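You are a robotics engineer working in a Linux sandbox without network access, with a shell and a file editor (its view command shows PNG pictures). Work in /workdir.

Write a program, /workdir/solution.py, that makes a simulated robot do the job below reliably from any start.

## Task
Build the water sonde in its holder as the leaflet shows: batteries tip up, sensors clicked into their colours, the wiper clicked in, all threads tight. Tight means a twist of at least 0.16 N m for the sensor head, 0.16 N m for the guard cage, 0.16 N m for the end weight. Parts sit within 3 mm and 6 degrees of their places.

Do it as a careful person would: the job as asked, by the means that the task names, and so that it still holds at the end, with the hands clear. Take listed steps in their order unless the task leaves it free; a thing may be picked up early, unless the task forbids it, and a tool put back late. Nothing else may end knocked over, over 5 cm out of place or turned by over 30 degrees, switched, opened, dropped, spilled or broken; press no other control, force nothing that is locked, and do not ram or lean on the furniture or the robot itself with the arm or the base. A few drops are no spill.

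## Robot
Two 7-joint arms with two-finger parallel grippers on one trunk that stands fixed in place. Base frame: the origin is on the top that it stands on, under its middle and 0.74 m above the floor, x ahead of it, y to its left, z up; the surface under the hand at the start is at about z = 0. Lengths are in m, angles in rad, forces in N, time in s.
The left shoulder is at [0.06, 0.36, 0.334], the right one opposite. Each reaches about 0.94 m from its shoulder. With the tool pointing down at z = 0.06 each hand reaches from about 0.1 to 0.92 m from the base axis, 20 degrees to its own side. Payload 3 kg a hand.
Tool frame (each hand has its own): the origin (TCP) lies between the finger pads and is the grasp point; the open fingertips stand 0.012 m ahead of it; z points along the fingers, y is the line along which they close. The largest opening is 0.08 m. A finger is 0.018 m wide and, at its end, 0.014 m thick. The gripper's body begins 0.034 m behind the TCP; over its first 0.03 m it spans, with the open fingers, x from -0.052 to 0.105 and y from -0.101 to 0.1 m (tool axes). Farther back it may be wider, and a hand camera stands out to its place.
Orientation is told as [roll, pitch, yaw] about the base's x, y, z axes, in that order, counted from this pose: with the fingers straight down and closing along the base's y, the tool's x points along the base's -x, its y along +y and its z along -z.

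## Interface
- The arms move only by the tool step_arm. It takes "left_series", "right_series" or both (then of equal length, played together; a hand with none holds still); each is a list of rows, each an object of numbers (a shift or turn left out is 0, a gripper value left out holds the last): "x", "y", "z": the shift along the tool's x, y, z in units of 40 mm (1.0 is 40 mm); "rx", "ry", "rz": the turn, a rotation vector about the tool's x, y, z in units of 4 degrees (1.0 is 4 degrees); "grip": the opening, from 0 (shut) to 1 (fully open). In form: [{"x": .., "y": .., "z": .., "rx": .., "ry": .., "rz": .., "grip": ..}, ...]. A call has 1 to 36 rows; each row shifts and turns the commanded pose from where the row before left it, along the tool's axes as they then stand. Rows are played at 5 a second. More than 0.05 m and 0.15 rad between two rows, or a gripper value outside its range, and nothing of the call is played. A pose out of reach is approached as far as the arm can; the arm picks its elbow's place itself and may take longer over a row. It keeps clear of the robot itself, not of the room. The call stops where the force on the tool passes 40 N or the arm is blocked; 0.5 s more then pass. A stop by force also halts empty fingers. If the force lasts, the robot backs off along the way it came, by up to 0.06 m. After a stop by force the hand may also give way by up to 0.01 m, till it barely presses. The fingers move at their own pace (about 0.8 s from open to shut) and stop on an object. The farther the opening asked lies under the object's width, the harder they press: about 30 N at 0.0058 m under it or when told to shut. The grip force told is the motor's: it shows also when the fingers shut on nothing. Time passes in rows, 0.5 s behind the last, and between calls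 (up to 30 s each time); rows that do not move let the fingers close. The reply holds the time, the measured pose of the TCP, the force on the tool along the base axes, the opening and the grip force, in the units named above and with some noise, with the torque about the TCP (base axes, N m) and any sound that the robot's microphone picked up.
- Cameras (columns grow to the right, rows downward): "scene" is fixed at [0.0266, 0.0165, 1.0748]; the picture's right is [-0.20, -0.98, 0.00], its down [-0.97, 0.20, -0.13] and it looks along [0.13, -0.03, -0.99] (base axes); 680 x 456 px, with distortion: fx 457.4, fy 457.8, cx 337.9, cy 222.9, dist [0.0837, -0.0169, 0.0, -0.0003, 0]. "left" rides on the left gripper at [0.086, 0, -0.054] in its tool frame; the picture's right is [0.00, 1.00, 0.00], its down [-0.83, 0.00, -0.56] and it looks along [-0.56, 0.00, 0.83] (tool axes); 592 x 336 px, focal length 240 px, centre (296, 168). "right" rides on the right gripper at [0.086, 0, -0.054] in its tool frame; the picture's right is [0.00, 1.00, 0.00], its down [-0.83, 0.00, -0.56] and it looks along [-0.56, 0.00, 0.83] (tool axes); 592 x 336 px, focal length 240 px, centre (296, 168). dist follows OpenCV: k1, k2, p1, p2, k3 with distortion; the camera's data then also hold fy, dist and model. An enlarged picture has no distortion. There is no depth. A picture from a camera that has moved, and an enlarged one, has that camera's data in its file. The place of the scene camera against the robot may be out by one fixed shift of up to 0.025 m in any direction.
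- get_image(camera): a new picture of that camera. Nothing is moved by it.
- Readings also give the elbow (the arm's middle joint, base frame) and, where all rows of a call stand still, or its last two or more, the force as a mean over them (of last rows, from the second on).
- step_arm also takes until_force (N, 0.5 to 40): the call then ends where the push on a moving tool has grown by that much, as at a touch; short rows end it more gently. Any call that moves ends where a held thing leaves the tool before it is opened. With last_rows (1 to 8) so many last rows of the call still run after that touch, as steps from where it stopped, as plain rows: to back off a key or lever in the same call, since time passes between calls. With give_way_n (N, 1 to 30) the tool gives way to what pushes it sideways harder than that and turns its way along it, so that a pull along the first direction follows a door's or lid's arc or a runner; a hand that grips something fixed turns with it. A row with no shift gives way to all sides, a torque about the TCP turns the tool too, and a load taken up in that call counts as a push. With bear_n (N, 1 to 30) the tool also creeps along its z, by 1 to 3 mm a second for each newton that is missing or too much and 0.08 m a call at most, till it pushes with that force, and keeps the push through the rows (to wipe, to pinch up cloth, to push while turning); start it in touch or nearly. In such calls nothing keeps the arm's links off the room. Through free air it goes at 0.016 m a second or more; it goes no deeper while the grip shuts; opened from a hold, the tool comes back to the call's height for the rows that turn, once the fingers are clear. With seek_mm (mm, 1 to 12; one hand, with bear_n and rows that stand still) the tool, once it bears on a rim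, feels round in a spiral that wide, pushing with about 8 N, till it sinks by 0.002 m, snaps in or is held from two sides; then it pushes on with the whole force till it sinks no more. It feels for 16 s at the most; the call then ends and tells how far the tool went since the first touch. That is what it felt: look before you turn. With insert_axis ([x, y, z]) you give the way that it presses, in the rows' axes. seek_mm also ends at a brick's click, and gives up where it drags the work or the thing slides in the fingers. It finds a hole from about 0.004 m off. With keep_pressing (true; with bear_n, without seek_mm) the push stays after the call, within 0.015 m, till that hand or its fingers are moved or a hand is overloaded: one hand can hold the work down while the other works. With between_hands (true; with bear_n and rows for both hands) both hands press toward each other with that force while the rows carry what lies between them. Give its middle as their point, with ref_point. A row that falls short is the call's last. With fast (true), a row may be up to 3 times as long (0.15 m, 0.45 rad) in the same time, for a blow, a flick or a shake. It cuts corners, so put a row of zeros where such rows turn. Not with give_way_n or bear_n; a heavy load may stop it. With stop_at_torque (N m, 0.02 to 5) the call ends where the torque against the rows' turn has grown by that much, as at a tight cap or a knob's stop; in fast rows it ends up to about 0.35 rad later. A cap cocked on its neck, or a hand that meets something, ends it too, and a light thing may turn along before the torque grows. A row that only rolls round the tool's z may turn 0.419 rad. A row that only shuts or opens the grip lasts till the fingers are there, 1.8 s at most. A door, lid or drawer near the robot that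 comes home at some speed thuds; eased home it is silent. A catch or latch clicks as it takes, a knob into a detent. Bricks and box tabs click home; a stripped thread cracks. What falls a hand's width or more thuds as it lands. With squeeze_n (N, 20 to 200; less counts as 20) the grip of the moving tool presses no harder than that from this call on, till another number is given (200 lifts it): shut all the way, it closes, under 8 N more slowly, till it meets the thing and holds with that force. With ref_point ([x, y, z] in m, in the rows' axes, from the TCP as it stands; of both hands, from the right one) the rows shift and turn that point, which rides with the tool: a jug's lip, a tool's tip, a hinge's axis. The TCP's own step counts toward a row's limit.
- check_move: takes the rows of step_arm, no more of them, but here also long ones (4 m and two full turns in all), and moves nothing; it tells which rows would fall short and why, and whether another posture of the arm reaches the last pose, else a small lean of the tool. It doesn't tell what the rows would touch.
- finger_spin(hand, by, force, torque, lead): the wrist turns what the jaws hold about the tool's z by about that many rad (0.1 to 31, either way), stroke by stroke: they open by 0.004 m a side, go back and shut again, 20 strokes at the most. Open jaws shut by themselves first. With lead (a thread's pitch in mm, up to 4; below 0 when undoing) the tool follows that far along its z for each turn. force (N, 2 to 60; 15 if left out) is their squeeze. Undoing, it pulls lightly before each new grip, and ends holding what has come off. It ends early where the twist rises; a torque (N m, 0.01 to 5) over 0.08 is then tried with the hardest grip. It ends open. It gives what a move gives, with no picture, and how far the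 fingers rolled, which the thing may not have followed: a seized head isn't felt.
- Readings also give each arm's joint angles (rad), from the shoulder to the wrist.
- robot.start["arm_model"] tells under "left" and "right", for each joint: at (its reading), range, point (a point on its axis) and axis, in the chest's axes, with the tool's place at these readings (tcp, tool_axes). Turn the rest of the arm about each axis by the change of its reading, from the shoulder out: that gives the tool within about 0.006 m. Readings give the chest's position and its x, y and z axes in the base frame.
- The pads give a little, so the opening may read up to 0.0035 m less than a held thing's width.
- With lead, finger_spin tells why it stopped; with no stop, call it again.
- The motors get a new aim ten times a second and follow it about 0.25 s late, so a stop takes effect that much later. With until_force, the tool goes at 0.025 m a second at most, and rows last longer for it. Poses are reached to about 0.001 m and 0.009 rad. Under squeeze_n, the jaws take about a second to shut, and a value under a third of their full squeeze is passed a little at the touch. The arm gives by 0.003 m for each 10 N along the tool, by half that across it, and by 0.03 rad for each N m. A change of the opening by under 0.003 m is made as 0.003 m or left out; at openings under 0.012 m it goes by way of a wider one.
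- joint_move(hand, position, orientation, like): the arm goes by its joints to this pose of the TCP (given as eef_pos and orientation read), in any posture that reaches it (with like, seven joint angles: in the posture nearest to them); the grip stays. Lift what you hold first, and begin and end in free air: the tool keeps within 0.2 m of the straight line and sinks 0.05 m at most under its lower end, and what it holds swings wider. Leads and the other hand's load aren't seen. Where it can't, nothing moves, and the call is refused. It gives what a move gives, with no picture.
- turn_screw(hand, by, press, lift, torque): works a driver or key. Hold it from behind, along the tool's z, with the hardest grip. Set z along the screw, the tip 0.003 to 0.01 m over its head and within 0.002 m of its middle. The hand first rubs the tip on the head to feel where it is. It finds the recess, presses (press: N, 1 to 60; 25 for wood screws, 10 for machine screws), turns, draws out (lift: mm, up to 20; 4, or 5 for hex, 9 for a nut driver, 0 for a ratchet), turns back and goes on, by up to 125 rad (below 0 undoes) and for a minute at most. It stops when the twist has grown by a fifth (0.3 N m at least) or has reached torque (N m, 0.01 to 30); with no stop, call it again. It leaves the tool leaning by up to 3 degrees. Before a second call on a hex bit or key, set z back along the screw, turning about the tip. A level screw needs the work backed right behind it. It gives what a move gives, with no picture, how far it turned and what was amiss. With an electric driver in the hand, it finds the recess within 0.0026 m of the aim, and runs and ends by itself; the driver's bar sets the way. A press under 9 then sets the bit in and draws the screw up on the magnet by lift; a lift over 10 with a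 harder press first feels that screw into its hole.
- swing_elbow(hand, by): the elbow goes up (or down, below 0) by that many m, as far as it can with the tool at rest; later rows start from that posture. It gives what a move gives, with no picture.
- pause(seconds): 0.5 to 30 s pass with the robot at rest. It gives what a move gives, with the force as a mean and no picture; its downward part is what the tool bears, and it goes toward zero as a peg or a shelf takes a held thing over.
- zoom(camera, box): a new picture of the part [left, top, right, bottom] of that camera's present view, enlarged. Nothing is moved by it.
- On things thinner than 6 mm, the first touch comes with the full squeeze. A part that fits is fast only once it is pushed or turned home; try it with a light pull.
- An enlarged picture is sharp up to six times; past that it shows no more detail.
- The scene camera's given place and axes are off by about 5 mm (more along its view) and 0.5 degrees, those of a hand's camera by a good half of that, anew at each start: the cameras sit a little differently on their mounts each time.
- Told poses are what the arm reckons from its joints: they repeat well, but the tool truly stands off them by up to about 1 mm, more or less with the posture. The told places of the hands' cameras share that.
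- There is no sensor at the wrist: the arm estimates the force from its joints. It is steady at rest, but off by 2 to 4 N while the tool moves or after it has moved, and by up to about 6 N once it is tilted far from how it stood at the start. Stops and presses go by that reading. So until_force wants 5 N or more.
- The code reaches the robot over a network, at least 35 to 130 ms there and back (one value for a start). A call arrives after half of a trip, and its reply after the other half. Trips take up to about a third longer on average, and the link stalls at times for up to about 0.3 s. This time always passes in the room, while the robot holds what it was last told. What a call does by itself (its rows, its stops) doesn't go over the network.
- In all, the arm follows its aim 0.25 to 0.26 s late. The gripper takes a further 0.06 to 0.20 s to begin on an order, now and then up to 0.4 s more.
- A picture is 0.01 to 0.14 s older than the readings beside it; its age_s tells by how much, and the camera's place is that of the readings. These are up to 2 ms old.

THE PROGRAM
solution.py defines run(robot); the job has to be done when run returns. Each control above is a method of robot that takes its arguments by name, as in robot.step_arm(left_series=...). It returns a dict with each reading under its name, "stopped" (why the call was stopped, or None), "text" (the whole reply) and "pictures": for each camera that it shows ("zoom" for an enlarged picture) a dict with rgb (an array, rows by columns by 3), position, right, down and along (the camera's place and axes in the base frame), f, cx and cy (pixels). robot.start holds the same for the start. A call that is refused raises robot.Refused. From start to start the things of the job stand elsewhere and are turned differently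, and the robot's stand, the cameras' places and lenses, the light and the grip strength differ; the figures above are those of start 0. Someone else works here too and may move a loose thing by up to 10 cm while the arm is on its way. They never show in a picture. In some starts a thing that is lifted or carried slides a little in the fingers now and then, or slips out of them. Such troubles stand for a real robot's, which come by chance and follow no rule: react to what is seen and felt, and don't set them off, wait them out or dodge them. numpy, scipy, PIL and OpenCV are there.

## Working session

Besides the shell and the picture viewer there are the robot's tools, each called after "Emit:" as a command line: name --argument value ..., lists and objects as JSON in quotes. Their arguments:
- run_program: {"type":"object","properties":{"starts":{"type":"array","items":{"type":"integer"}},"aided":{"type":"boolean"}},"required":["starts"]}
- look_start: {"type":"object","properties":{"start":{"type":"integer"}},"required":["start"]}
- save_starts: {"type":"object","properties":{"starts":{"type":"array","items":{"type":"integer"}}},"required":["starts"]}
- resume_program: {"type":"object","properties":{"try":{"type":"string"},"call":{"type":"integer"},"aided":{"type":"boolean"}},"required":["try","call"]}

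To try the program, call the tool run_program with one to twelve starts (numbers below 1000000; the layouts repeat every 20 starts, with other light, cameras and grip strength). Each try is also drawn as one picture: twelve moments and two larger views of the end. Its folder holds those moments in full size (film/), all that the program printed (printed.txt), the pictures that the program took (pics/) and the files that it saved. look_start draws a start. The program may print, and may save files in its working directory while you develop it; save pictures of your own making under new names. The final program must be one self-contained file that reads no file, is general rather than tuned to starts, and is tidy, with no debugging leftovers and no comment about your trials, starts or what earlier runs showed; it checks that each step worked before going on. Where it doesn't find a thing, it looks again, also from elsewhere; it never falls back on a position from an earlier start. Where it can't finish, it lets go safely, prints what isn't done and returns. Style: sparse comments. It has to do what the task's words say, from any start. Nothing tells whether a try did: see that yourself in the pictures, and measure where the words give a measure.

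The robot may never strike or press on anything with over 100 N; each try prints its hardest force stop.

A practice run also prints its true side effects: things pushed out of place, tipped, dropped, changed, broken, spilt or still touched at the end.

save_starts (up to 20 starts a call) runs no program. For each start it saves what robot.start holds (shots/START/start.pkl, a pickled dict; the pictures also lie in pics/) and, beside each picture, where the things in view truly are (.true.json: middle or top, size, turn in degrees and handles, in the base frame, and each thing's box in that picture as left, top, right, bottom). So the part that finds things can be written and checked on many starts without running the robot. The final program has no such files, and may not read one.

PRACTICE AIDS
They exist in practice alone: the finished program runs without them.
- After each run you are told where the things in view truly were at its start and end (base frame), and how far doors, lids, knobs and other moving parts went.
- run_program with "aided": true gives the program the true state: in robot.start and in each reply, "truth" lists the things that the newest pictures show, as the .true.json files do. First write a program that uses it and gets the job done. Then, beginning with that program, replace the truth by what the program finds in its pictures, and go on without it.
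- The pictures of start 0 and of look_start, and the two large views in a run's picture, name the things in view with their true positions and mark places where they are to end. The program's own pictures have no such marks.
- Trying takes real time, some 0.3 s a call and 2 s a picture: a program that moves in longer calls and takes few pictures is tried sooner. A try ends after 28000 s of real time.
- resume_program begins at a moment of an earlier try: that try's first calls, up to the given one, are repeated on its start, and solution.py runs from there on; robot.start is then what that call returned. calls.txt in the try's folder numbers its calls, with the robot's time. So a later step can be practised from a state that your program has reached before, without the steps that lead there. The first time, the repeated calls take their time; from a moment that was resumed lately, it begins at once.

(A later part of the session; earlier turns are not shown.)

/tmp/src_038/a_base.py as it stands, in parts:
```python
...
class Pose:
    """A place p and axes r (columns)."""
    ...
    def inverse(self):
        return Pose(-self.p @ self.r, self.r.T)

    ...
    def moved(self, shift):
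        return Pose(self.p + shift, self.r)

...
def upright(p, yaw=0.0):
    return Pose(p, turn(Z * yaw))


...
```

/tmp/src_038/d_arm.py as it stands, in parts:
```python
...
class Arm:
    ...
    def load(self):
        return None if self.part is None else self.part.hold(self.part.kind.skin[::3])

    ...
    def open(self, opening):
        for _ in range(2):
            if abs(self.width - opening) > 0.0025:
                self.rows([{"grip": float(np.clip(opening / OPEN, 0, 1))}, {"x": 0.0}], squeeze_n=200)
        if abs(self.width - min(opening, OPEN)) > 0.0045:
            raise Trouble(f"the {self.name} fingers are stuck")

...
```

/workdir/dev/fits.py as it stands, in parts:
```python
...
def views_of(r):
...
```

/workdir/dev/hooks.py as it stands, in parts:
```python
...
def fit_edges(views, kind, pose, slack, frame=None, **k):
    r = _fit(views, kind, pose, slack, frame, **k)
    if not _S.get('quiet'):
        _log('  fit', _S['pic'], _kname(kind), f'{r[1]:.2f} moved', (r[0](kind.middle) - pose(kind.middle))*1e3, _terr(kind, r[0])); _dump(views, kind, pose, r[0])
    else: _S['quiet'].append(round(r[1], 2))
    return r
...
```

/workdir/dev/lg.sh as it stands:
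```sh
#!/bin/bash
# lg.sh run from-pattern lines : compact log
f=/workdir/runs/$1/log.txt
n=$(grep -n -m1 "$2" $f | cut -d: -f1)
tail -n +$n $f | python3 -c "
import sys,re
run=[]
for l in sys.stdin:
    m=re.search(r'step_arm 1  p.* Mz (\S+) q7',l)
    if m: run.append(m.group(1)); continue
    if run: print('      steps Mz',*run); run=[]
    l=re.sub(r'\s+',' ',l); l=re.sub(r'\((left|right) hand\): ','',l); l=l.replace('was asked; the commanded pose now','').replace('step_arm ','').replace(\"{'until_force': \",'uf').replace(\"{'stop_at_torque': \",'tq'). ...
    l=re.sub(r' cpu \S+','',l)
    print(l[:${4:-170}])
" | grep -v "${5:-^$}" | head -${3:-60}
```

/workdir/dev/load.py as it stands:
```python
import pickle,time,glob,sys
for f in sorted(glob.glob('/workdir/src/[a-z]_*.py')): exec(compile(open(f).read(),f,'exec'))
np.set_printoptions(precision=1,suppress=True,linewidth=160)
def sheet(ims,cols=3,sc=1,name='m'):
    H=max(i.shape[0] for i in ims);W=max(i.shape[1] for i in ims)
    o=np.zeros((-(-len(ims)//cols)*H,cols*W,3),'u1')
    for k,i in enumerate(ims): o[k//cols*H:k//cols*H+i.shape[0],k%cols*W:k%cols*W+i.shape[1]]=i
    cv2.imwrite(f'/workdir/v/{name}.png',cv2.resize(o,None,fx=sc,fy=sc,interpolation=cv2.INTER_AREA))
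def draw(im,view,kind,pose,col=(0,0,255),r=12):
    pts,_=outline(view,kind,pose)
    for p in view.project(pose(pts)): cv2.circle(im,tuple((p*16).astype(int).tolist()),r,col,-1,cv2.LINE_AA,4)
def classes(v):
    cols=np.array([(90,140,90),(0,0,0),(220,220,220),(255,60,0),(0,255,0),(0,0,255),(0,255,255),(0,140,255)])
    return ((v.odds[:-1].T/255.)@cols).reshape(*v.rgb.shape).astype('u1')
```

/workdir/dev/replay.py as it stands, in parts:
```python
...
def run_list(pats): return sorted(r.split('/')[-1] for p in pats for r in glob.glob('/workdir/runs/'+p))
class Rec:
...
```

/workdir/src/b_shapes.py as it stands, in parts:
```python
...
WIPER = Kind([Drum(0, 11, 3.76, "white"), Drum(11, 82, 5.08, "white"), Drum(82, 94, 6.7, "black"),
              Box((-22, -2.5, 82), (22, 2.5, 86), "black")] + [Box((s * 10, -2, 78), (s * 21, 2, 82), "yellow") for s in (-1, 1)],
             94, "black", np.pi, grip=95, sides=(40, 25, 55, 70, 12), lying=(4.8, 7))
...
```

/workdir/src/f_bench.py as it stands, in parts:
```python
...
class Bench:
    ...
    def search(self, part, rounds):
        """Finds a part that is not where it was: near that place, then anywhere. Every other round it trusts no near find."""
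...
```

```bash
cd /workdir && dev/lg.sh 042_start310 "build wiper" 32 220; echo; dev/lg.sh 043_start310 "" 40 200
```

```text
[451 815s] build wiper 
[451 815s] plan_pick wiper right end [ 444.6 -324.4 13.2] yaw 103 cost 0.70 q [ 0.1 0. -0. 2.8 -0. 0.3 -1.7](0.0, (0, 0, 0), 0.02) 
[459 832s] best wiper 1.00 [ 454.7 -363.1 4.8] up 0 
[459 832s] fit 67 wiper 0.62 moved [-0.1 -0.1 0. ] err [-0.1 1.4 -0.1] tilt 88.7/88 yaw -165/-165 
[463 841s] hand_over right wiper 
[463 841s] plan_handover right wiper left end [ 387. -201. 222.1] yaw -146 cost 0.51 q [ 1.1 0.1 -0. 2.3 -0.1 0.3 -1.4] giver [-0.2 0.1 0.2 2.5 0.8 1.4 -2.7] 
[473 858s] held 69 wiper 0.43 0.49 1 hold [38.7 -0.8 6.6] d [-1.3 -0.8 -1.8] deg [11.5 1.4 0.6] err [0.1 1.6 2. ] tilt 30.1/29 yaw -156/-146 
[485 880s] held 70 wiper 0.17 0.17 0 hold [-0. 0. 95.3] d [-0. 0. 0.3] deg [0. 0. 0.] err [1.5 1. 2.1] tilt 0.2/1 yaw -134/-123 
[485 880s] fit 70 sensor head 0.58 moved [ 0.5 -0.2 0. ] err [0.3 0.1 0.4] tilt 0.0/0 yaw 46/46 
[488 885s] held 71 wiper 0.19 0.19 0 hold [-0. 0. 94.1] d [-0. 0. -0.9] deg [0. 0. 0.] err [1.7 0.7 3.8] tilt 0.2/1 yaw -134/-123 
[488 885s] fit 71 sensor head 0.78 moved [-0.5 -0.3 0. ] err [-0.1 -0.1 0.4] tilt 0.0/0 yaw 46/46 
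[491 889s] l 8 uf8} p [ 380. -100.9 216.5] F [0.7 0.8 1.4] Mz 0.17 q7 -1.365 w 0.013 g 32.1 row 7 TOUCH  l 
[497 900s] l 18 uf8} p [ 380.2 -101.1 224.7] F [-0.5 1.8 2.1] Mz 0.2 q7 -1.375 w 0.0 g 24.7 row 15 TOUCH  
[498 902s] l 12 uf28} p [ 381. -101.8 223.4] F [-2.6 4.2 22.9] Mz 0.11 q7 -1.375 w 0.0 g 25.5 snap 
[499 904s] touch_top wiper high 0.1 
[499 904s] build guard cage 
[499 904s] plan_pick guard cage right end [ 456.5 -545.5 37. ] yaw 58 cost 0.55 q [-0.4 0.1 0. 2.6 -0. 0.5 -1.5](0.0, (0, 0, 0), 0.02) 
[507 919s] best guard cage 1.00 [ 453.3 -556.6 29. ] up 0 
[507 919s] fit 72 guard cage 0.89 moved [ 0.7 -1.8 0. ] err [0.7 0.1 0. ] tilt 90.0/90 yaw 150/60 
[511 929s] hand_over right guard cage 
[511 929s] plan_handover right guard cage left end [419.8 248.9 207.8] yaw -34 cost 0.29 q [-0.3 0. 0.2 2.4 0.6 1.5 -1. ] giver [ 1.1 0.4 -0. 2.3 0.4 -0.2 -0.2] 
[520 944s] held 74 guard cage 0.71 0.71 0 hold [8.7 0.8 7.4] d [-1.3 0.8 -0.6] deg [ 0. -0.2 -0.2] err [0.4 1. 1. ] tilt 51.6/52 yaw 56/-125 
[533 969s] held 75 guard cage 0.7 0.7 0 hold [-0.5 0.2 94.3] d [-0.5 0.2 0.3] deg [-0.1 -0.1 0. ] err [-0.5 0.2 1. ] tilt 0.2/0 yaw -89/-180 
[533 969s] fit 75 sensor head 0.49 moved [0.3 0.2 0. ] err [0.1 0.1 0.4] tilt 0.0/0 yaw 45/46 
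[536 975s] held 76 guard cage 0.67 0.67 0 hold [-0.8 -0.1 94.4] d [-0.8 -0.1 0.4] deg [-0. -0.2 0. ] err [-0.3 0.6 0.7] tilt 0.3/0 yaw -89/-180 
[536 975s] fit 76 sensor head 0.75 moved [-0.1 -0.3 0. ] err [ 0. -0.2 0.4] tilt 0.0/0 yaw 45/46 
[539 979s] l 8 uf8} p [380. -99.5 217.8] F [-0.2 -0.6 -0.1] Mz 0.21 q7 -0.581 w 0.0572 g 32.1 row 8 TOUCH  l 
[541 983s] screw guard cage 
[545 990s] l 19 uf8} p [ 380.7 -101.2 232.4] F [-1. -0.1 0.5] Mz 0.27 q7 -0.602 w 0.0403 g 0.1 row 15 TOUCH  
[546 991s] touch_top guard cage high 4.9 
[546 991s] plan_strokes guard cage left end [ 380. -100.2 212.5] yaw 52 cost 0.57 q [ 1. 0.1 -0. 2.1 0. 0.9 1.9] sweep 5.3 
[554 1008s] l 18 tq0.4} p [ 379.9 -100.5 210.8] F [ 0.9 -1.5 -1. ] Mz 0.19 q7 -3.334 w 0.0575 g 19.1 

[586 1101s] build end weight 
[586 1101s] find_on_thread end weight 
[586 1101s] search end weight 
[589 1104s] best end weight 0.92 [548.6 75.4 0. ] up 1 
[589 1104s] plan_pick end weight left end [548.6 75.4 21.5] yaw -15 cost 0.56 q [ 0.5 0.4 -0. 2.2 0. 0.6 0.3](0.0, (0, 0, 0), 0.02) 
[593 1109s] best end weight 1.00 [547.8 75.4 0. ] up 1 
[593 1109s] fit 2 end weight 0.95 moved [-0.8 -0.1 0. ] err [-0.2 0.4 0. ] tilt 0.0/0 yaw 0/125 
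[601 1124s] held 3 end weight 0.59 0.59 0 hold [-0.7 -0.1 21. ] d [-0.7 -0.1 -0.5] deg [ 0. -0.1 0. ] err [ 1.5 -0.4 0.2] tilt 0.3/0 yaw -30/110 
[601 1124s] fit 3 guard cage 0.76 moved [-0.1 -0. 0. ] err [-0. -0.2 1.2] tilt 0.0/0 yaw -90/-177 
[604 1127s] held 4 end weight 0.81 0.81 0 hold [-0. -0.2 20.8] d [-0. -0.2 -0.7] deg [ 0. 0.1 -0. ] err [ 0.6 -0.8 0.9] tilt 0.2/0 yaw -30/110 
[604 1127s] fit 4 guard cage 0.80 moved [ 0.3 -0.2 0. ] err [ 0.3 -0.4 1.2] tilt 0.0/0 yaw -90/-177 
[609 1132s] l 6 uf8} p [ 380.3 -100.6 235.3] F [-1.2 1.4 -5.9] Mz 0.16 q7 0.459 w 0.0575 g 32.2 row 5 TOUCH  l 
[611 1135s] screw end weight 
[611 1135s] plan_strokes end weight left end [ 380.3 -100.3 230.8] yaw 52 cost 0.57 q [ 1. 0.1 -0. 2.1 0. 1. 1.9] sweep 5.3 
[619 1151s] l 18 tq0.4} p [ 379.7 -100.3 229.5] F [-0.8 3.1 0.3] Mz 0.21 q7 -3.372 w 0.0569 g 19.5 
[625 1164s] l 18 tq0.4} p [380.2 -99.9 229. ] F [-0.6 -0.4 -0.1] Mz 0.17 q7 -3.423 w 0.0577 g 19.9 
[631 1178s] l 18 tq0.4} p [ 380. -100.2 228.4] F [-0.2 1.6 -0.1] Mz 0.1 q7 -3.445 w 0.0572 g 19.3 
[637 1189s] l 6 tq0.4} p [380. -99.8 230. ] F [0. 3.3 1.8] Mz 0.15 q7 0.093 w 0.0577 g 19.2 
[639 1192s] l 3 p [ 380. -100. 229.1] F [ 0.6 1.4 -0.9] Mz 0.2 q7 -0.763 w 0.0728 g 0.1 
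[641 1199s] l finger_spin 0 p [ 380. -100.2 230.2] F [-0.1 1.6 -0.1] Mz 0.18 q7 -1.733 w 0.0723 g 0.1 0.995 
[643 1214s] l finger_spin 0 p [ 380.8 -100.6 229.5] F [ 1.9 0.8 -0.6] Mz 0.17 q7 -0.953 w 0.0725 g 0.1 the twist at the wrist rose to the torque asked for 0.035 
[648 1224s] l 19 uf8} p [ 380.2 -100.7 239.7] F [-0.3 1.9 0.6] Mz 0.17 q7 -1.127 w 0.0395 g 0.1 row 18 TOUCH  
[649 1224s] touch_top end weight high -0.1 
[649 1224s] END 
```

```bash
cd /workdir && cat > /tmp/q.py <<'EOF'
import pickle,sys
for run in sys.argv[1:]:
    f=open(f'/workdir/runs/{run}/fits.pkl','rb')
    while True:
        try: d=pickle.load(f)
        except EOFError: break
        T={x['name']:x for x in d['truth'] or []}
        if 'wiper' in T and (d['pic']>60 or '043' in run): print(run,d['pic'],d['kind'],T['wiper']['centre'],T['wiper']['yaw'],T['wiper']['tilt'],T.get('sensor head',{}).get('yaw'))
EOF
python3 /tmp/q.py 042_start310 043_start310; ls runs/042_start310 | head -30; tail -5 runs/042_start310/printed.txt
```

```text
042_start310 61 oxygen sensor [0.443, -0.319, 0.006] -165.0 88 46.0
042_start310 61 sensor head [0.443, -0.319, 0.006] -165.0 88 46.0
042_start310 62 turbidity sensor [0.443, -0.319, 0.006] -165.0 88 46.0
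042_start310 64 turbidity sensor [0.443, -0.319, 0.006] -165.0 88 46.0
042_start310 65 turbidity sensor [0.443, -0.319, 0.006] -165.0 88 46.0
042_start310 65 sensor head [0.443, -0.319, 0.006] -165.0 88 46.0
042_start310 66 turbidity sensor [0.443, -0.319, 0.006] -165.0 88 46.0
042_start310 66 sensor head [0.443, -0.319, 0.006] -165.0 88 46.0
042_start310 67 wiper [0.443, -0.319, 0.006] -165.0 88 46.0
042_start310 69 wiper [0.401, -0.221, 0.179] -146.0 29 46.0
042_start310 70 wiper [0.378, -0.101, 0.256] -123.0 1 46.0
042_start310 70 sensor head [0.378, -0.101, 0.256] -123.0 1 46.0
042_start310 71 wiper [0.379, -0.101, 0.177] -123.0 1 46.0
042_start310 71 sensor head [0.379, -0.101, 0.177] -123.0 1 46.0
042_start310 72 guard cage [0.38, -0.1, 0.164] -126.0 0 46.0
042_start310 74 guard cage [0.38, -0.1, 0.164] -126.0 0 46.0
042_start310 75 guard cage [0.38, -0.1, 0.164] -126.0 0 46.0
042_start310 75 sensor head [0.38, -0.1, 0.164] -126.0 0 46.0
042_start310 76 guard cage [0.38, -0.1, 0.164] -126.0 0 46.0
042_start310 76 sensor head [0.38, -0.1, 0.164] -126.0 0 46.0
042_start310 77 end weight [0.38, -0.1, 0.164] -125.0 0 47.0
042_start310 170 end weight [0.38, -0.1, 0.164] -125.0 0 47.0
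042_start310 269 end weight [0.38, -0.1, 0.164] -125.0 0 47.0
042_start310 304 end weight [0.38, -0.1, 0.164] -125.0 0 47.0
042_start310 371 end weight [0.38, -0.1, 0.164] -125.0 0 47.0
043_start310 2 end weight [0.382, -0.102, 0.175] -123.0 8 48.0
043_start310 3 end weight [0.382, -0.102, 0.175] -123.0 8 48.0
043_start310 3 guard cage [0.382, -0.102, 0.175] -123.0 8 48.0
043_start310 4 end weight [0.382, -0.102, 0.175] -123.0 8 48.0
043_start310 4 guard cage [0.382, -0.102, 0.175] -123.0 8 48.0
calls.txt
film
film.png
fits.pkl
log.txt
pics
printed.txt
solution.py
state_0077_build_battery_housing.pkl
state_0084_insert_battery_housing.pkl
state_0103_build_drying_capsule.pkl
state_0111_insert_drying_capsule.pkl
state_0126_build_battery.pkl
state_0134_insert_battery.pkl
state_0151_build_battery.pkl
state_0159_insert_battery.pkl
state_0174_build_battery.pkl
state_0182_insert_battery.pkl
state_0198_build_battery.pkl
state_0206_insert_battery.pkl
state_0221_build_sensor_head.pkl
state_0233_insert_sensor_head.pkl
state_0244_screw_sensor_head.pkl
state_0292_build_red_sensor.pkl
state_0326_insert_red_sensor.pkl
state_0343_build_yellow_sensor.pkl
state_0353_insert_yellow_sensor.pkl
state_0373_build_green_sensor.pkl
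state_0384_insert_green_sensor.pkl
state_0401_build_white_sensor.pkl
Trying again: the end weight is not where it was.
Trying again: the end weight is nowhere to be seen.
Trying again: the end weight is not where it was.
Stopped: the end weight could not be fitted.
Not done: end weight.
```

```bash
cd /workdir && cat > dev/w2.py <<'EOF'
import pickle,sys,glob
for run in sorted(glob.glob('/workdir/runs/0[2-4]*_start*')):
    try: f=open(f'{run}/fits.pkl','rb')
    except OSError: continue
    last=None; held=[]
    while True:
        try: d=pickle.load(f)
        except Exception: break
        T={x['name']:x for x in d['truth'] or []}
        if 'wiper' in T and 'sensor head' in T:
            w,h=T['wiper'],T['sensor head']
            if d['kind']=='guard cage' and 0.16<w['centre'][2]<0.17 and last is None: last=(w['centre'][2],(w['yaw']-h['yaw']+90)%180-90)
    if last: print(run.split('/')[-1],last[0],f'{last[1]:.0f}',end=' | ')
EOF
python3 dev/w2.py
```

```text
025_start9 0.164 14 | 029_start0 0.164 3 | 029_start1 0.164 1 | 029_start9 0.164 1 | 033_start100 0.164 -1 | 033_start102 0.164 1 | 033_start103 0.164 1 | 033_start104 0.164 1 | 033_start107 0.164 2 | 033_start108 0.164 2 | 033_start110 0.164 -2 | 034_start102 0.164 6 | 034_start106 0.164 -1 | 034_start111 0.164 -2 | 034_start112 0.164 0 | 034_start113 0.164 0 | 034_start114 0.164 0 | 034_start115 0.164 2 | 034_start116 0.164 5 | 034_start118 0.164 2 | 034_start119 0.164 1 | 035_start105 0.164 -3 | 035_start113 0.164 1 | 035_start116 0.164 -2 | 035_start117 0.164 1 | 035_start121 0.164 -1 | 035_start122 0.164 0 | 035_start129 0.164 0 | 036_start111 0.164 -1 | 036_start202 0.164 1 | 036_start203 0.164 0 | 036_start204 0.164 4 | 036_start206 0.164 0 | 036_start207 0.164 -1 | 036_start208 0.164 -1 | 036_start210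 0.164 1 | 036_start215 0.164 2 | 036_start219 0.164 0 | 037_start111 0.164 -1 | 037_start201 0.164 -2 | 037_start205 0.164 -3 | 037_start209 0.164 0 | 037_start212 0.164 0 | 037_start213 0.164 0 | 037_start214 0.164 1 | 037_start216 0.164 1 | 037_start217 0.164 1 | 037_start218 0.164 -2 | 037_start220 0.164 -2 | 037_start231 0.164 1 | 038_start301 0.164 -1 | 038_start303 0.164 0 | 038_start304 0.164 -2 | 038_start305 0.164 -1 | 038_start306 0.164 2 | 038_start307 0.164 -1 | 042_start308 0.164 -1 | 042_start309 0.164 2 | 042_start310 0.164 8 | 042_start311 0.164 -1 | 042_start312 0.164 1 | 042_start314 0.164 2 | 042_start317 0.164 -1 | 042_start318 0.164 1 | 042_start319 0.164 0 | 
```

```bash
cd /workdir && cat dev/b5.py; cat dev/replay.py; cat dev/f17.py; ls runs/042_start310/pics | sed -n 135,146p; sed -n 150,304p src/c_vision.py
```

```text
# strict against lenient held fits
exec(open('/workdir/dev/replay.py').read())
out=[]
for run in run_list(sys.argv[1:]):
    r=Rec(run); hand={}; h=None
    for l in r.log:
        if m:=re.search(r'plan_(pick|handover) .*?(left|right) end',l): h=m.group(2)
        if m:=re.search(r'held (\d+) ',l): hand[int(m.group(1))]=h
    for rec in r.R:
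        k=KN.get(rec['kind'])
        if 'tool' not in rec or len(rec['views'])>1 or not k.slim or k is WIPER or not rec['truth']: continue
        T=[x for x in rec['truth'] if KN.get(x['name']) is k]; tool=Pose(*rec['tool']); b=tool.inverse()@Pose(*rec['before'])
        if not T: continue
        x=min(T,key=lambda x:norm(Pose(*rec['before'])(k.middle)-x['centre']))
        if norm(Pose(*rec['before'])(k.middle)-x['centre'])>0.02: continue
        v=views_of(rec)[0]; v.tint=r.tint[hand[rec['pic']]]
        t=[np.degrees(angle((tool@fit_held([v],k,tool,b,w)).axis,Z)) for w in (1,0.35)]
        out.append((abs(t[0]-x['tilt']),abs(t[1]-x['tilt'])))
        if max(out[-1])>3 or abs(t[0]-t[1])>2: print(run,rec['pic'],rec['kind'],'true',x['tilt'],'strict %.1f lenient %.1f'%tuple(t),flush=True)
o=np.array(out); print(len(o),(o>3).sum(0))
# offline replay helpers on recorded runs
exec(open('/workdir/dev/fits.py').read())
import json,re
def run_list(pats): return sorted(r.split('/')[-1] for p in pats for r in glob.glob('/workdir/runs/'+p))
class Rec:
    def __init__(s,run,cast=(1,1,1),gain=1.0):
        s.run=run; s.k=np.float32(cast)*gain
        s.pics=sorted(glob.glob(f"/workdir/runs/{run}/pics/*_zoom.png"),key=lambda p:int(p.split('/')[-1].split('_')[0]))
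        s.meta=[json.load(open(p[:-4]+'.json')) for p in s.pics]
        s.R=records(run); s.cal=[r for r in s.R if r['kind']=='holder' and len(r['views'])>2][:2]
        s.mount={}; s.tint={}
        for h,r in zip(HANDS_,s.cal):
            n=len(r['views']); s.mount[h]=s.raw(r['pic']-1).eye.inverse()@Pose(*r['views'][-1][:2])
        for i,h in s.overviews()[:2]: s.tint[h]=table_view([s.view(i+k,h,False) for k in range(4)]).own_tint()
        n=int(run.split('start')[1])%20; T={}
        for f in glob.glob(f'/workdir/shots/{n}/pics/*.true.json'):
            for t in json.load(open(f))['things']: T[t['name'],tuple(np.round(t['centre'],2))]=t
        s.truth=list(T.values()); s.log=open(f'/workdir/runs/{run}/log.txt').read().splitlines()
    def paint(s,rgb):
        if (s.k==1).all(): return rgb
        return np.where(rgb==255,255,np.clip(rgb*s.k+0.5,0,255)).astype('u1')
    def raw(s,i): return View.of(dict(s.meta[i],rgb=s.paint(cv2.imread(s.pics[i])[...,::-1].copy())))
    def view(s,i,hand,calibrated=True,width=0.08):
        v=s.raw(i); tool=v.eye@CAM.inverse()
        if calibrated: v.eye=v.eye@s.mount[hand]; v.tint=s.tint[hand]
        f=hand_solids(width)[:5]; v.screens.append((f,tool))
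        for so in f[:4]: v.hide(tool(so.skin(1.0)),0.002)
        return v
    def overviews(s):
        i=0; out=[]
        while i+3<len(s.meta):
            if all(norm(np.array(s.meta[i+k]['position'])-s.meta[i]['position'])<0.002 for k in range(4)) and s.meta[i]['position'][2]>0.5:
                out.append((i,'left' if s.meta[i]['position'][1]>0 else 'right')); i+=4
            else: i+=1
        return out
    def table(s,i,hand,calibrated=True):
        v=table_view([s.view(i+k,hand,calibrated) for k in range(4)])
        v.tint=s.tint[hand]
        for so in POST[:3]: v.hide(so.skin(1.0))
        for y in (0.36,-0.36): v.hide(ARM_BASE[0].skin(1.0)+[0.06,y,0])
        return v
HANDS_=('left','right')
CAM=Pose(np.array([0.086,0,-0.054]),Rotation.from_matrix(np.array([[0,1,0],[-0.83,0,-0.56],[-0.56,0,0.83]]).T).as_matrix())
NAMES={'battery':'green battery','red sensor':'acidity sensor','yellow sensor':'conductivity sensor','green sensor':'oxygen sensor','white sensor':'turbidity sensor'}
exec(open('/workdir/dev/replay.py').read())
ims=[]
for a in sys.argv[1:]:
    run,pic,hand=a.split(':'); r=Rec(run); rec=next(x for x in r.R if x['pic']==int(pic))
    v=views_of(rec)[0]; v.tint=r.tint[{'l':'left','r':'right'}[hand]]; im=v.rgb[...,::-1].copy(); draw(im,v,KN[rec['kind']],Pose(*rec['after'])); ims+=[im,classes(v)]
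sheet(ims,2,0.8)
1080_zoom.json
1080_zoom.png
1081_zoom.json
1081_zoom.png
1088_zoom.json
1088_zoom.png
1089_zoom.json
1089_zoom.png
1090_zoom.json
1090_zoom.png
1091_zoom.json
1091_zoom.png
        a, b = np.where(looks[a] > looks[b], [a, b], [b, a])
        straddle = rng.permutation(np.flatnonzero((looks[a] >= 0) & (looks[a] != looks[b])))[:60]
        self.pairs = points(a[straddle], a[straddle]), points(b[straddle], a[straddle])
        self.around = (2 * self.pairs[1] - self.pairs[0])[index[b[straddle]] < 0]
        self.ground = [LOOKS["mat"]] + [LOOKS["plain"]] * (cut > 0)

    def scores(self, view, places, quick=False):
        """How well the thing fits at each place, from 0 to 1. A quick look skips places that lack a main colour."""
        hidden, tones = view.hidden.ravel(), view.tones.reshape(-1, 3)
        result, live = np.zeros(len(places)), np.arange(len(places))
        if not self.groups or len(self.pairs[0]) == 0:
            return result
        for count, least in ((5, 0.15), (16, 0.3)) if quick else ():
            for look, points, weight in self.groups:
                if weight > 0.3:
                    live = live[view.odds[look][view.cells(places[live], points[:count])].mean(1) > 255 * least]
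        places, logs = places[live], 0.0
        for look, points, weight in self.groups:
            cells = view.cells(places, points)
            logs += weight * np.log(np.where(hidden[cells], UNSURE, view.odds[look][cells] / 255).mean(1) + 0.02)
        colour = np.exp(logs / sum(weight for _, _, weight in self.groups))
        inner, outer = (view.cells(places, points) for points in self.pairs)
        change = abs(tones[inner] - tones[outer])
        contrast = np.minimum(np.maximum(np.maximum(change[..., 0], change[..., 1]), change[..., 2]) / 0.35, 1) ** 2
        contrast = np.where(hidden[inner] | hidden[outer], UNSURE, contrast).mean(1) + 0.02
        around = view.cells(places, self.around)
        ground = np.where(hidden[around], 0.6, sum(view.odds[look][around] / 255 for look in self.ground))
        result[live] = (colour * contrast) ** 0.6 * ((ground.sum(1) + 1) / (around.shape[1] + 1)) ** 0.35
        return result


def grid_round(middle, reach, step):
    line = np.arange(-np.ceil(reach / step), np.ceil(reach / step) + 1) * step
    grid = np.stack(np.broadcast_arrays(line[:, None], line, 0.0), -1).reshape(-1, 3)
    return middle + grid[np.linalg.norm(grid, axis=1) <= reach + step / 2]


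def search(view, kind, poses, places, step, cut=-1.0, count=3):
    """The best fits as (score, pose): each pose is tried with its middle over each of the places."""
    far = max(norm(view.eye.p - places.mean(0)), 0.1)
    patches = np.unique(np.round((places[:, :2] - places[:, :2].mean(0)) / (0.3 * far)), axis=0, return_inverse=True)[1].ravel()
    found = []
    for patch in range(patches.max() + 1):
        here = places[patches == patch]
        for pose in poses:
            feet = (here - pose.r @ kind.middle) * [1, 1, 0] + Z * pose.p[2]
            scores = Stencil(view, kind, Pose(feet.mean(0), pose.r), step * 0.6, cut).scores(view, feet, quick=True)
            for _ in range(min(count, 3)):
                best = scores.argmax()
                if scores[best] > 0.2:
                    found.append((scores[best], Pose(feet[best], pose.r)))
                scores[np.linalg.norm(feet - feet[best], axis=1) < 3 * step] = 0
    chosen = []
    for score, pose in sorted(found, key=lambda fit: -fit[0]):
        twins = [p for p in chosen if norm(p(kind.middle) - pose(kind.middle)) < 3 * step and angle(p.axis, pose.axis) < 1]
        if not twins and len(chosen) < count:
            chosen.append(pose)
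    return sorted((polish(view, kind, pose, step, cut) for pose in chosen), key=lambda fit: -fit[0])


def polish(view, kind, pose, step, cut):
    turns = kind.period > 0 or abs(pose.axis[2]) < 0.9
    score = 0.0
    for part in (0.5, 0.25):
        fits = []
        for yaw in np.array([-1, 0, 1] if turns else [0]) * min(0.3, 1.2 * step / kind.size) * part:
            tried = pose.turned(turn(Z * yaw), pose(kind.middle))
            feet = grid_round(tried.p, 2.3 * step * part, step * part)
            scores = Stencil(view, kind, tried, min(step * 0.45, 0.0025), cut).scores(view, feet)
            fits.append((scores.max(), Pose(feet[scores.argmax()], tried.r)))
        score, pose = max(fits, key=lambda fit: fit[0])
    return score, pose


# ---------------------------------------------------------------- measuring things by their edges

def outline(view, kind, pose):
    """Edge points of the thing that the view shows, in the thing's frame, and their directions."""
    eye = pose.local(view.eye.p)
    edges = [solid.edges(eye) for solid in kind.solids if solid.sharp]
    points, along = (np.vstack(part) for part in zip(*edges))
    seen = cast(kind.bodies, eye, points - eye, 0.25 * MM)[0] >= 1
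    for solids, place in view.screens:
        seen &= cast(solids, place.local(view.eye.p), (pose(points) - view.eye.p) @ place.r, -0.7 * MM)[0] >= 1
    pixels = view.project(pose(points))
    seen &= ((pixels > 5) & (pixels < view.size - 6)).all(1)
    return points[seen], along[seen]


def colour_match(view, kind, pose, pixels, normals, spots):
    """How well each spot would do as the edge, by the colours that the thing has on either side of it."""
    match, looks = 1.0, np.array([LOOKS[solid.colour] for solid in kind.solids] + [-1])
    for side in (-2.0 * normals, 2.0 * normals):
        look = looks[cast(kind.solids, pose.local(view.eye.p), view.rays(pixels + side) @ pose.r)[1], None]
        x, y = np.moveaxis(np.clip(np.round(spots + side[:, None]), 0, view.size - 1).astype(int), 2, 0)
        match = match * np.where(look < 0, 1, np.clip(view.odds[look, y * view.size[0] + x] / 150, 0.03, 1))
    return match


def edge_offsets(view, kind, pose, points, along, reach):
    """For each point: the edge's normal in the picture (per mm), how far off the edge is (mm), and its weight."""
    pixels = view.project(pose(points))
    scale = view.f * MM / view.eye.local(pose(points))[:, 2]
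    normals = unit(view.project(pose(points + 1e-4 * along)) - pixels)[:, ::-1] * [1, -1]
    span = np.ceil(reach * scale.mean())
    steps = np.arange(-span - 1.5, span + 2, 0.5)
    spots = (pixels[:, None] + steps[:, None] * normals[:, None]).astype(np.float32)
    profile = cv2.remap(view.tones, spots[..., 0], spots[..., 1], cv2.INTER_LINEAR, borderMode=cv2.BORDER_REPLICATE)
    slope = np.linalg.norm(profile[:, 2:] - profile[:, :-2], axis=2)
    peaks = (slope[:, 1:-1] >= slope[:, :-2]) & (slope[:, 1:-1] >= slope[:, 2:])
    peaks = peaks * colour_match(view, kind, pose, pixels, normals, spots[:, 2:-2])
    k = (peaks * slope[:, 1:-1] * np.exp(-0.5 * (steps[2:-2] / span) ** 2)).argmax(1) + 1
    i = np.arange(len(k))
    before, top, after = slope[i, k - 1], slope[i, k], slope[i, k + 1]
    offsets = steps[k + 1] + 0.25 * (before - after) / np.minimum(before - 2 * top + after, -1e-6)
    return normals / scale[:, None], offsets / scale, peaks[i, k - 1] * np.minimum(top / 0.16, 1) ** 2


def fit_edges(views, kind, pose, slack, frame=None, reach=3.0, mount_slack=None):
    """Fits a thing's edges; slack tells how far it may shift (mm) and turn (degrees) along the frame's axes.

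    Returns the pose, the share of its edges that were found there and, with mount_slack, the cameras' common error.
    """
    slack = np.concatenate([slack, np.zeros(6) if mount_slack is None else mount_slack]) * np.repeat([MM, np.pi / 180] * 2, 3)
    free = np.flatnonzero(slack)
    eyes, state, share = [view.eye for view in views], np.zeros(12), 0.0
    frame = frame or Pose(pose(kind.middle))

    def apply(x):
        for view, eye in zip(views, eyes):
            view.eye = eye @ Pose(x[6:9], turn(x[9:]))
        return pose.turned(turn(frame.r @ x[3:6]), frame.p).moved(frame.r @ x[:3])

    for span in (reach, reach * 0.7, max(reach * 0.4, 1.0), 0.8, 0.6, 0.6):
        rows, offsets, weights = [], [], []
        for view in views:
            placed = apply(state)
            points, along = outline(view, kind, placed)
            if len(points) > 3:
                pixels = view.project(placed(points))
                normals, offset, weight = edge_offsets(view, kind, placed, points, along, span)
                shifts = [view.project(apply(state + 1e-3 * slack * np.eye(12)[k])(points)) - pixels for k in free]
                rows.append((np.array(shifts) * normals).sum(2).T / 1e-3)
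                offsets.append(offset)
                weights.append(weight)
        if not rows:
            break
        rows, offsets, weights, change = np.vstack(rows), np.hstack(offsets), np.hstack(weights), np.zeros(len(free))
        for _ in range(6):
            w = weights / (1 + ((offsets - rows @ change) / (0.3 * span)) ** 2) ** 2 / 0.5 ** 2
            change = np.linalg.solve(rows.T @ (rows * w[:, None]) + np.eye(len(free)),
                                     rows.T @ (w * offsets) - state[free] / slack[free])
        state[free] += change * slack[free]
        share = float((np.sqrt(weights) * np.exp(-((offsets - rows @ change) / 0.6) ** 2)).mean())
    return apply(state), share, Pose(state[6:9], turn(state[9:]))
```

```bash
cd /workdir && cat dev/fits.py | head -50; cat > dev/w3.py <<'EOF'
exec(open('/workdir/dev/replay.py').read())
ims=[]
for run in sys.argv[1:]:
    r=Rec(run)
    recs=[x for x in r.R if x['kind']=='wiper' and 'tool' in x and len(x['views'])==1][:2]
    for rec in recs:
        v=views_of(rec)[0]; ims.append(v.rgb[...,::-1].copy())
    im=v.rgb[...,::-1].copy(); draw(im,v,WIPER,Pose(*rec['after'])); ims.append(im)
sheet(ims,3,0.8)
EOF
python3 dev/w3.py 042_start310 034_start102 037_start212 && echo ok
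```

```text
exec(open('/workdir/dev/load.py').read())
KN = {'battery housing':HOUSING,'green battery':BATTERY,'drying capsule':CAPSULE,'sensor head':HEAD,'acidity sensor':SENSORS[0],'conductivity sensor':SENSORS[1],'oxygen sensor':SENSORS[2],'turbidity sensor':SENSORS[3],'wiper':WIPER,'guard cage':CAGE,'end weight':WEIGHT,'holder':HOLDER}
def records(run):
    f=open(f'/workdir/runs/{run}/fits.pkl','rb'); out=[]
    while 1:
        try: r=pickle.load(f); r['run']=run; out.append(r)
        except EOFError: return out
def views_of(r):
    pics=sorted(glob.glob(f"/workdir/runs/{r['run']}/pics/*_zoom.png"),key=lambda s:int(s.split('/')[-1].split('_')[0]))
    n=len(r['views']); out=[]
    for k,(p,R,f,c,scr) in enumerate(r['views']):
        rgb=cv2.imread(pics[r['pic']-n+k])[...,::-1].copy()
        v=View(rgb,Pose(p,R),f,c)
        for so,pp,rr in scr:
            sol=[]
            for t,ce,ha in so:
                s=object.__new__(Drum if t=='Drum' else Box); s.centre,s.half=ce,ha; sol.append(s)
            v.screens.append((sol,Pose(pp,rr)))
        out.append(v)
    return out
ok
```

View /workdir/v/m.png

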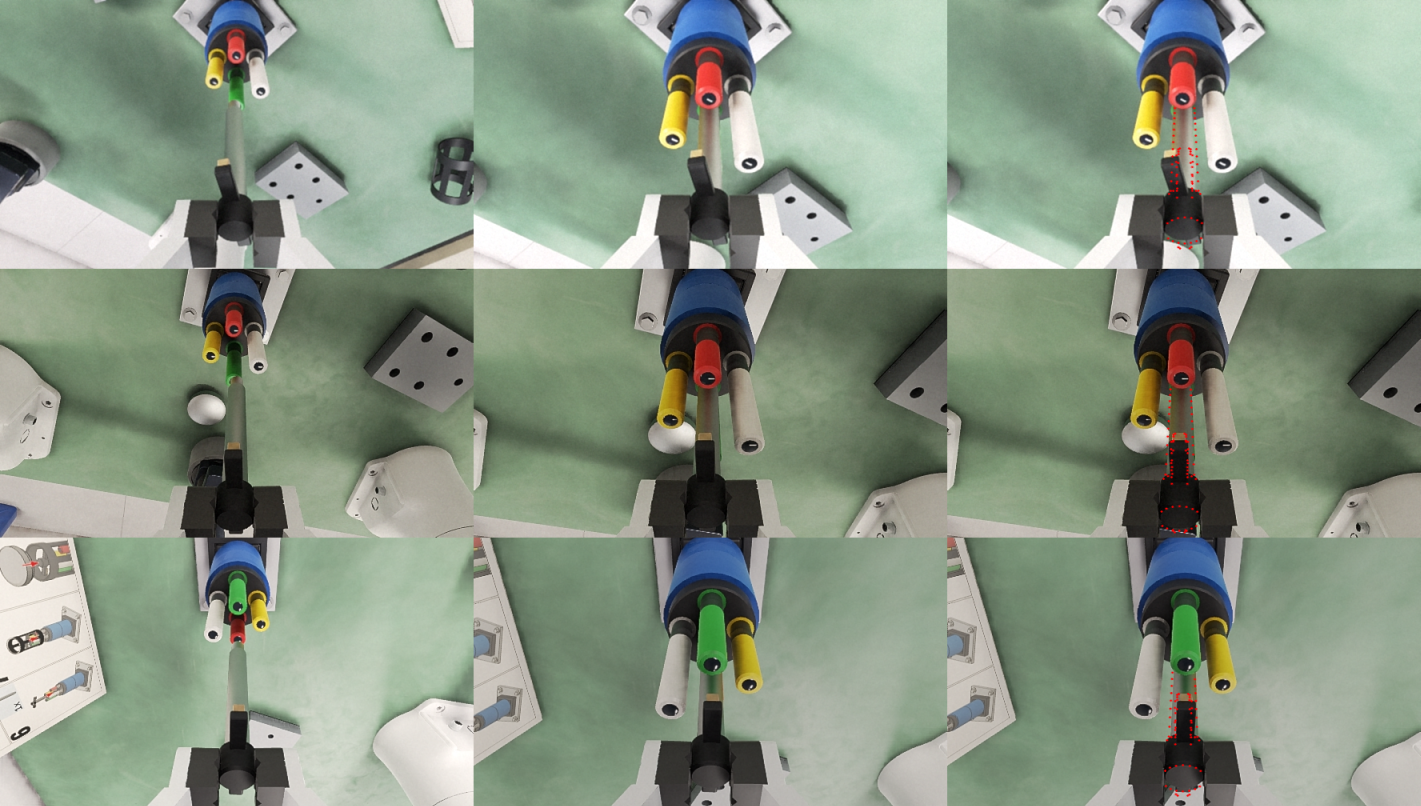

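```bash
cd /workdir && cat > dev/w4.py <<'EOF'
exec(open('/workdir/dev/replay.py').read())
def wrap(a): return (a+90)%180-90
def fit_yaw(v,tool,b):
    before=tool@b; fits=[]
    for roll in (0,0.19,-0.19):
      for slide in (0,0.004,0.008):
        g=(before@upright(0*Z,roll)).moved(-slide*Z)
        pose,share,_=fit_edges([v],WIPER,g,[0,0,2.5,0,0,6],frame=tool)
        fits.append((share-6*abs(pose.p[2]-before.p[2])-0.16*bool(slide)-(share<0.55)*bool(slide),pose))
    return max(fits,key=lambda f:f[0])
for run in run_list(sys.argv[1:]):
    try: r=Rec(run)
    except Exception as e: continue
    hand={}; h=None
    for l in r.log:
        if m:=re.search(r'plan_(pick|handover) .*?(left|right) end',l): h=m.group(2)
        if m:=re.search(r'held (\d+) ',l): hand[int(m.group(1))]=h
    out=[]; fin=None; he=None
    for rec in r.R:
        T={x['name']:x for x in rec['truth'] or []}
        if 'wiper' not in T: continue
        if rec['kind']=='guard cage' and 0.16<T['wiper']['centre'][2]<0.17 and fin is None and 'sensor head' in T: fin=wrap(T['wiper']['yaw']-T['sensor head']['yaw'])
        if rec['kind']=='sensor head' and out and fin is None and 'sensor head' in T: he=wrap(np.degrees(Pose(*rec['after']).yaw)-T['sensor head']['yaw'])
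        if rec['kind']!='wiper' or 'tool' not in rec or len(rec['views'])>1: continue
        tool=Pose(*rec['tool']); b=tool.inverse()@Pose(*rec['before'])
        v=views_of(rec)[0]; v.tint=r.tint[hand[rec['pic']]]
        s,p=fit_yaw(v,tool,b)
        out.append('%3.0f>%4.1f(%.2f)'%(wrap(np.degrees(Pose(*rec['before']).yaw)-T['wiper']['yaw']),wrap(np.degrees(p.yaw)-T['wiper']['yaw']),s))
    if out: print(run,*out[:3],'head',None if he is None else round(he),'final',fin,flush=True)
EOF
(python3 dev/w4.py '034*' '035*' '036*' > /tmp/w4a.txt 2>&1 &) ; python3 dev/w4.py '037*' '038*' '042*' > /tmp/w4b.txt 2>&1; sleep 20; cat /tmp/w4a.txt /tmp/w4b.txt
```

```text
034_start102  -1> 1.0(0.39)  -1>-1.6(0.48)  -1>-1.5(0.44) head 0 final 6.0
034_start106  -2>-0.7(0.41)  -2>-0.1(0.48) head 0 final -1.0
034_start111  -1>-1.1(0.34)  -1> 1.1(0.54) head 0 final -2.0
034_start112   1> 0.0(0.25)  -0> 0.2(0.30) head 0 final 0.0
034_start113   0>-1.3(0.42)  -0> 0.8(0.56) head 0 final 0.0
034_start114  -1>-0.5(0.34)  -1> 1.2(0.49)   1> 1.6(0.54) head 0 final 0.0
034_start115  -0> 1.2(0.41)   1> 0.5(0.43)   0>-0.7(0.42) head 0 final 2.0
034_start116   5>-1.9(0.34)   1> 1.1(0.35)  -2> 2.9(0.35) head 1 final 5.0
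034_start118   1>-1.6(0.32)  -0> 1.6(0.49)   1> 0.2(0.51) head 1 final 2.0
034_start119  -1>-1.2(0.34)  -0>-0.2(0.46) head 0 final 1.0
035_start105   3>-1.1(0.38)   2>-1.9(0.50) head 0 final -3.0
035_start111  -2>-3.7(0.27)  -1>-0.9(0.36)  -1> 0.6(0.32) head 0 final None
035_start113   0> 1.6(0.47)   0> 1.7(0.50) head 0 final 1.0
035_start116   3>-0.1(0.36)   3> 2.5(0.45) head 0 final -2.0
035_start117   0>-3.7(0.25)   0>-0.7(0.38)   1>-0.5(0.38) head -1 final 1.0
035_start121   1>-0.0(0.34)   1> 0.1(0.47) head 0 final -1.0
035_start122  -1> 0.5(0.29)  -1>-0.4(0.48) head 0 final 0.0
035_start129  -1> 1.4(0.39)  -1> 0.7(0.54) head -1 final 0.0
036_start111   1>-1.4(0.29)   1> 0.9(0.45) head 1 final -1.0
036_start202  -0>-3.4(0.31)  -0>-3.5(0.38) head 0 final 1.0
036_start203   1> 0.1(0.34)   1>-0.6(0.56) head 0 final 0.0
036_start204  -3> 1.8(0.32)  -3> 1.4(0.49) head 1 final 4.0
036_start206   1> 2.9(0.35)   1> 0.5(0.53) head 0 final 0.0
036_start207   0>-4.3(0.32)   1>-3.0(0.37) head -1 final -1.0
036_start208   1>-1.0(0.37)   1>-1.1(0.40) head 0 final -1.0
036_start210  -1> 0.9(0.32)  -1>-1.6(0.37) head 0 final 1.0
036_start215  -2> 1.5(0.33)  -2> 0.3(0.42) head 0 final 2.0
036_start219   1> 0.3(0.39)   1>-0.9(0.46) head 1 final 0.0
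037_start111   1>-1.9(0.32)   1>-3.0(0.43) head 1 final -1.0
037_start201   1>-3.5(0.39)   1>-1.2(0.55) head 0 final -2.0
037_start205   3> 1.9(0.35)   2> 1.1(0.55) head 0 final -3.0
037_start209   0>-2.1(0.36)  -0>-1.4(0.41) head 0 final 0.0
037_start212   2>-2.2(0.34)   1>-2.0(0.45) head 0 final 0.0
037_start213   0> 1.7(0.35)   0> 3.3(0.35) head 0 final 0.0
037_start214  -2> 2.6(0.26)  -1> 2.9(0.30) head 0 final 1.0
037_start216   0> 2.0(0.41)  -0> 0.8(0.42) head 1 final 1.0
037_start217  -1>-0.6(0.30)  -1> 0.9(0.44) head 0 final 1.0
037_start218   2>-2.2(0.35)   2> 0.2(0.44) head 0 final -2.0
037_start220   1>-0.3(0.32)   1>-1.5(0.43) head 0 final -2.0
037_start231  -2> 2.5(0.26)  -2> 2.6(0.38) head -1 final 1.0
038_start301   0>-0.5(0.31)  -0> 0.5(0.42) head 0 final -1.0
038_start303   1>-0.4(0.49)   1> 1.9(0.48) head 0 final 0.0
038_start304   2>-3.3(0.31)   2>-3.8(0.37) head 0 final -2.0
038_start305  -0>-1.7(0.32)   0> 0.2(0.35) head -1 final -1.0
038_start306  -1> 1.0(0.46)  -1> 1.2(0.45) head 0 final 2.0
038_start307  -0>-0.8(0.30)  -0>-2.2(0.41) head 0 final -1.0
042_start308   0>-0.2(0.37)   1>-0.3(0.52) head 0 final -1.0
042_start309  -1> 0.8(0.34)  -1>-1.5(0.43) head 0 final 2.0
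042_start310 -11> 1.2(0.39) -11> 1.5(0.44) head 0 final 8.0
042_start311   1> 0.2(0.34)   1> 1.8(0.50) head 0 final -1.0
042_start312  -1>-1.5(0.41)  -1>-1.2(0.52) head 0 final 1.0
042_start314  -1>-0.3(0.38)  -1> 0.0(0.46) head 0 final 2.0
042_start317  -0>-0.5(0.39)  -0> 0.3(0.47) head 1 final -1.0
042_start318   1>-0.7(0.37)   1> 1.7(0.44) head 1 final 1.0
042_start319  -1>-0.0(0.38)  -1>-1.8(0.48) head -1 final 0.0
```

```bash
cd /workdir && dev/lg.sh 034_start102 "insert wiper\|build wiper" 26 170 | tail -21; echo; dev/lg.sh 034_start116 "insert wiper\|build wiper" 24 170 | tail -19
```

```text
[457 884s] REFUSED joint_move it found no way there; nothing moved [ 296.6 -348.4 108.2] [ 1.2 0.9 -0. 1.3 0. 1. -1.9] 
[461 888s] best wiper 0.75 [ 320.1 -346.6 4.8] up 0 
[461 888s] fit 73 wiper 0.63 moved [-0.1 -0.3 0. ] err [-2. -0.1 -0.1] tilt 88.7/88 yaw -88/-89 
[465 897s] hand_over left wiper 
[465 897s] plan_handover left wiper right end [ 421.2 -251. 209.8] yaw 34 cost 0.51 q [-0.3 0. 0.2 2.4 0.6 1.5 -1. ] giver [ 1.2 0.4 -0.2 2.2 -0.1 -0.2 0.2] 
[472 910s] held 75 wiper 0.4 0.4 0 hold [24.1 -0.1 8.3] d [-0.9 -0.1 -0.1] deg [ 1.2 -0.4 -0.1] err [ 0.1 -1. 1.3] tilt 51.1/51 yaw 34/34 
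[485 936s] held 76 wiper 0.35 0.38 1 hold [ 0.7 -0. 94.2] d [ 0.7 -0. -0.8] deg [ 0. 0.5 -0.3] err [1.2 0.7 2.6] tilt 0.6/1 yaw -163/-163 
[485 936s] fit 76 sensor head 0.67 moved [0.7 0.8 0. ] err [0.4 0.4 0.4] tilt 0.0/0 yaw 16/16 
[488 942s] held 77 wiper 0.45 0.46 6 hold [ 1.4 0. 94.3] d [0.7 0. 0.2] deg [-0. 0.4 0.6] err [1.6 0.7 2.5] tilt 0.6/1 yaw -164/-163 
[488 942s] fit 77 sensor head 0.78 moved [-0.3 -0.2 0. ] err [0.1 0.2 0.4] tilt 0.0/0 yaw 16/16 
[493 948s] r 8 uf8} p [280. 50.6 224.5] F [ 2. -0.3 -0.3] Mz 0.13 q7 -2.365 w 0.0129 g 28.6 row 5 TOUCH  
[495 948s] held 78 wiper 0.46 0.47 1 hold [ 2.2 0.1 95. ] d [0.8 0.1 0.7] deg [-0. 0.5 0.3] err [2.1 1.7 1.3] tilt 0.4/2 yaw -164/-163 
[495 948s] fit 78 sensor head 0.76 moved [ 0.2 -0.1 0. ] err [0.3 0.1 0.4] tilt 0.0/0 yaw 16/16 
[497 951s] r 8 uf8} p [279.9 50.1 224.5] F [-0.4 -1.1 0.5] Mz 0.06 q7 -2.379 w 0.0129 g 28.0 row 5 TOUCH  
[502 956s] r 8 uf8} p [282.3 50.7 224.3] F [ 0.8 -0.3 -0.5] Mz 0.07 q7 -2.382 w 0.0129 g 28.1 row 5 TOUCH  
[508 962s] r 8 uf8} p [278.9 48.9 224.4] F [ 0.4 0.1 -0.1] Mz 0.05 q7 -2.379 w 0.0127 g 27.8 row 5 TOUCH  
[514 968s] r 8 uf8} p [280.8 49.2 224.2] F [ 1.4 1. -0.7] Mz 0.05 q7 -2.375 w 0.0127 g 28.3 row 5 TOUCH  
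[520 974s] r 8 uf8} p [279.6 51.3 224.2] F [ 1.4 -1.3 -0.6] Mz 0.24 q7 -2.374 w 0.0127 g 28.3 row 5 TOUCH  
[523 978s] r 8 uf8} p [284.6 52.3 215.2] F [-0.5 0.1 2. ] Mz -0.03 q7 -2.386 w 0.0127 g 28.4 row 8 TOUCH  
[529 988s] r 16 uf8} p [280.3 50.9 224.8] F [0.3 1.2 0.1] Mz 0.12 q7 -2.356 w 0.0 g 21.6 row 15 TOUCH  
[530 992s] r 12 uf28} p [281.3 51.7 223.6] F [-3.1 -3.3 26. ] Mz -0.02 q7 -2.353 w 0.0 g 21.7 snap 

[459 752s] plan_handover left wiper right end [387. 201. 222.1] yaw 146 cost 0.51 q [ 1.1 0.1 -0. 2.3 -0.1 0.3 -1.4] giver [-0.2 0.1 0.2 2.5 0.8 1.4 -2.7] 
[469 772s] held 75 wiper 0.43 0.46 15 hold [40.1 -0.7 7.7] d [ 0.2 -0.7 -0.7] deg [-10.9 1.3 -0.8] err [ 0.3 -0. 0.4] tilt 30.2/29 yaw -25/-30 
[481 794s] held 76 wiper 0.21 0.37 3 hold [14.8 1.5 92.8] d [14.8 1.5 -2.2] deg [-0.5 9. 4.2] err [-4.1 -6.7 1.8] tilt 9.0/0 yaw -123/-124 
[481 794s] fit 76 sensor head 0.66 moved [-0.2 -0.5 0. ] err [ 0.3 -0.3 0.4] tilt 0.0/0 yaw -119/-119 
[483 798s] r 17 uf8} p [381. 50.6 281. ] F [-0.8 -1. 0.5] Mz 0.01 q7 -0.271 w 0.0125 g 39.8 row 8 TOUCH  
[483 798s] !! TROUBLE in insert : something is in the way of the wiper 
[487 801s] held 77 wiper 0.41 0.48 4 hold [14.9 1.5 93.3] d [ 0.1 -0. 0.6] deg [0. 0.1 0.3] err [-4.2 -7.2 -0.4] tilt 0.3/9 yaw -119/-120 
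[487 801s] fit 77 sensor head 0.65 moved [ 0.2 -0.4 0. ] err [ 0.5 -0.7 0.4] tilt 0.0/0 yaw -119/-119 
[489 804s] r 16 uf8} p [380. 49.9 280.6] F [-1.3 -0.7 0.9] Mz -0.02 q7 -0.262 w 0.0125 g 39.9 row 8 TOUCH  
[489 804s] !! TROUBLE in insert : something is in the way of the wiper 
[490 805s] put_down 
[493 817s] r 33 uf6} p [ 560.2 -451. 94.4] F [ 0.8 -0.4 0.4] Mz 0.18 q7 -0.487 w 0.0125 g 40.0 row 33 TOUCH  
[495 820s] plan_pick wiper right end [ 560.1 -450.8 94.9] yaw 6 cost 0.47 q [-0.2 0.1 -0. 2.3 -0. 0.7 -0.3](0.0, (0, 0), 0.02) 
[499 823s] best wiper 0.00 
[499 823s] !! TROUBLE in fetch : the wiper is not where it was 
[499 823s] search wiper 
[502 826s] best wiper 0.81 [ 581.5 -438.3 4.8] up 0 
[502 826s] plan_pick wiper right end [ 544.7 -422.7 13.2] yaw 157 cost 0.58 q [-0.1 0.2 -0. 2.4 -0. 0.5 -2.9](0.0, (0, 0), 0.02) 
[506 833s] best wiper 0.73 [ 581.8 -436.7 4.8] up 0 
```

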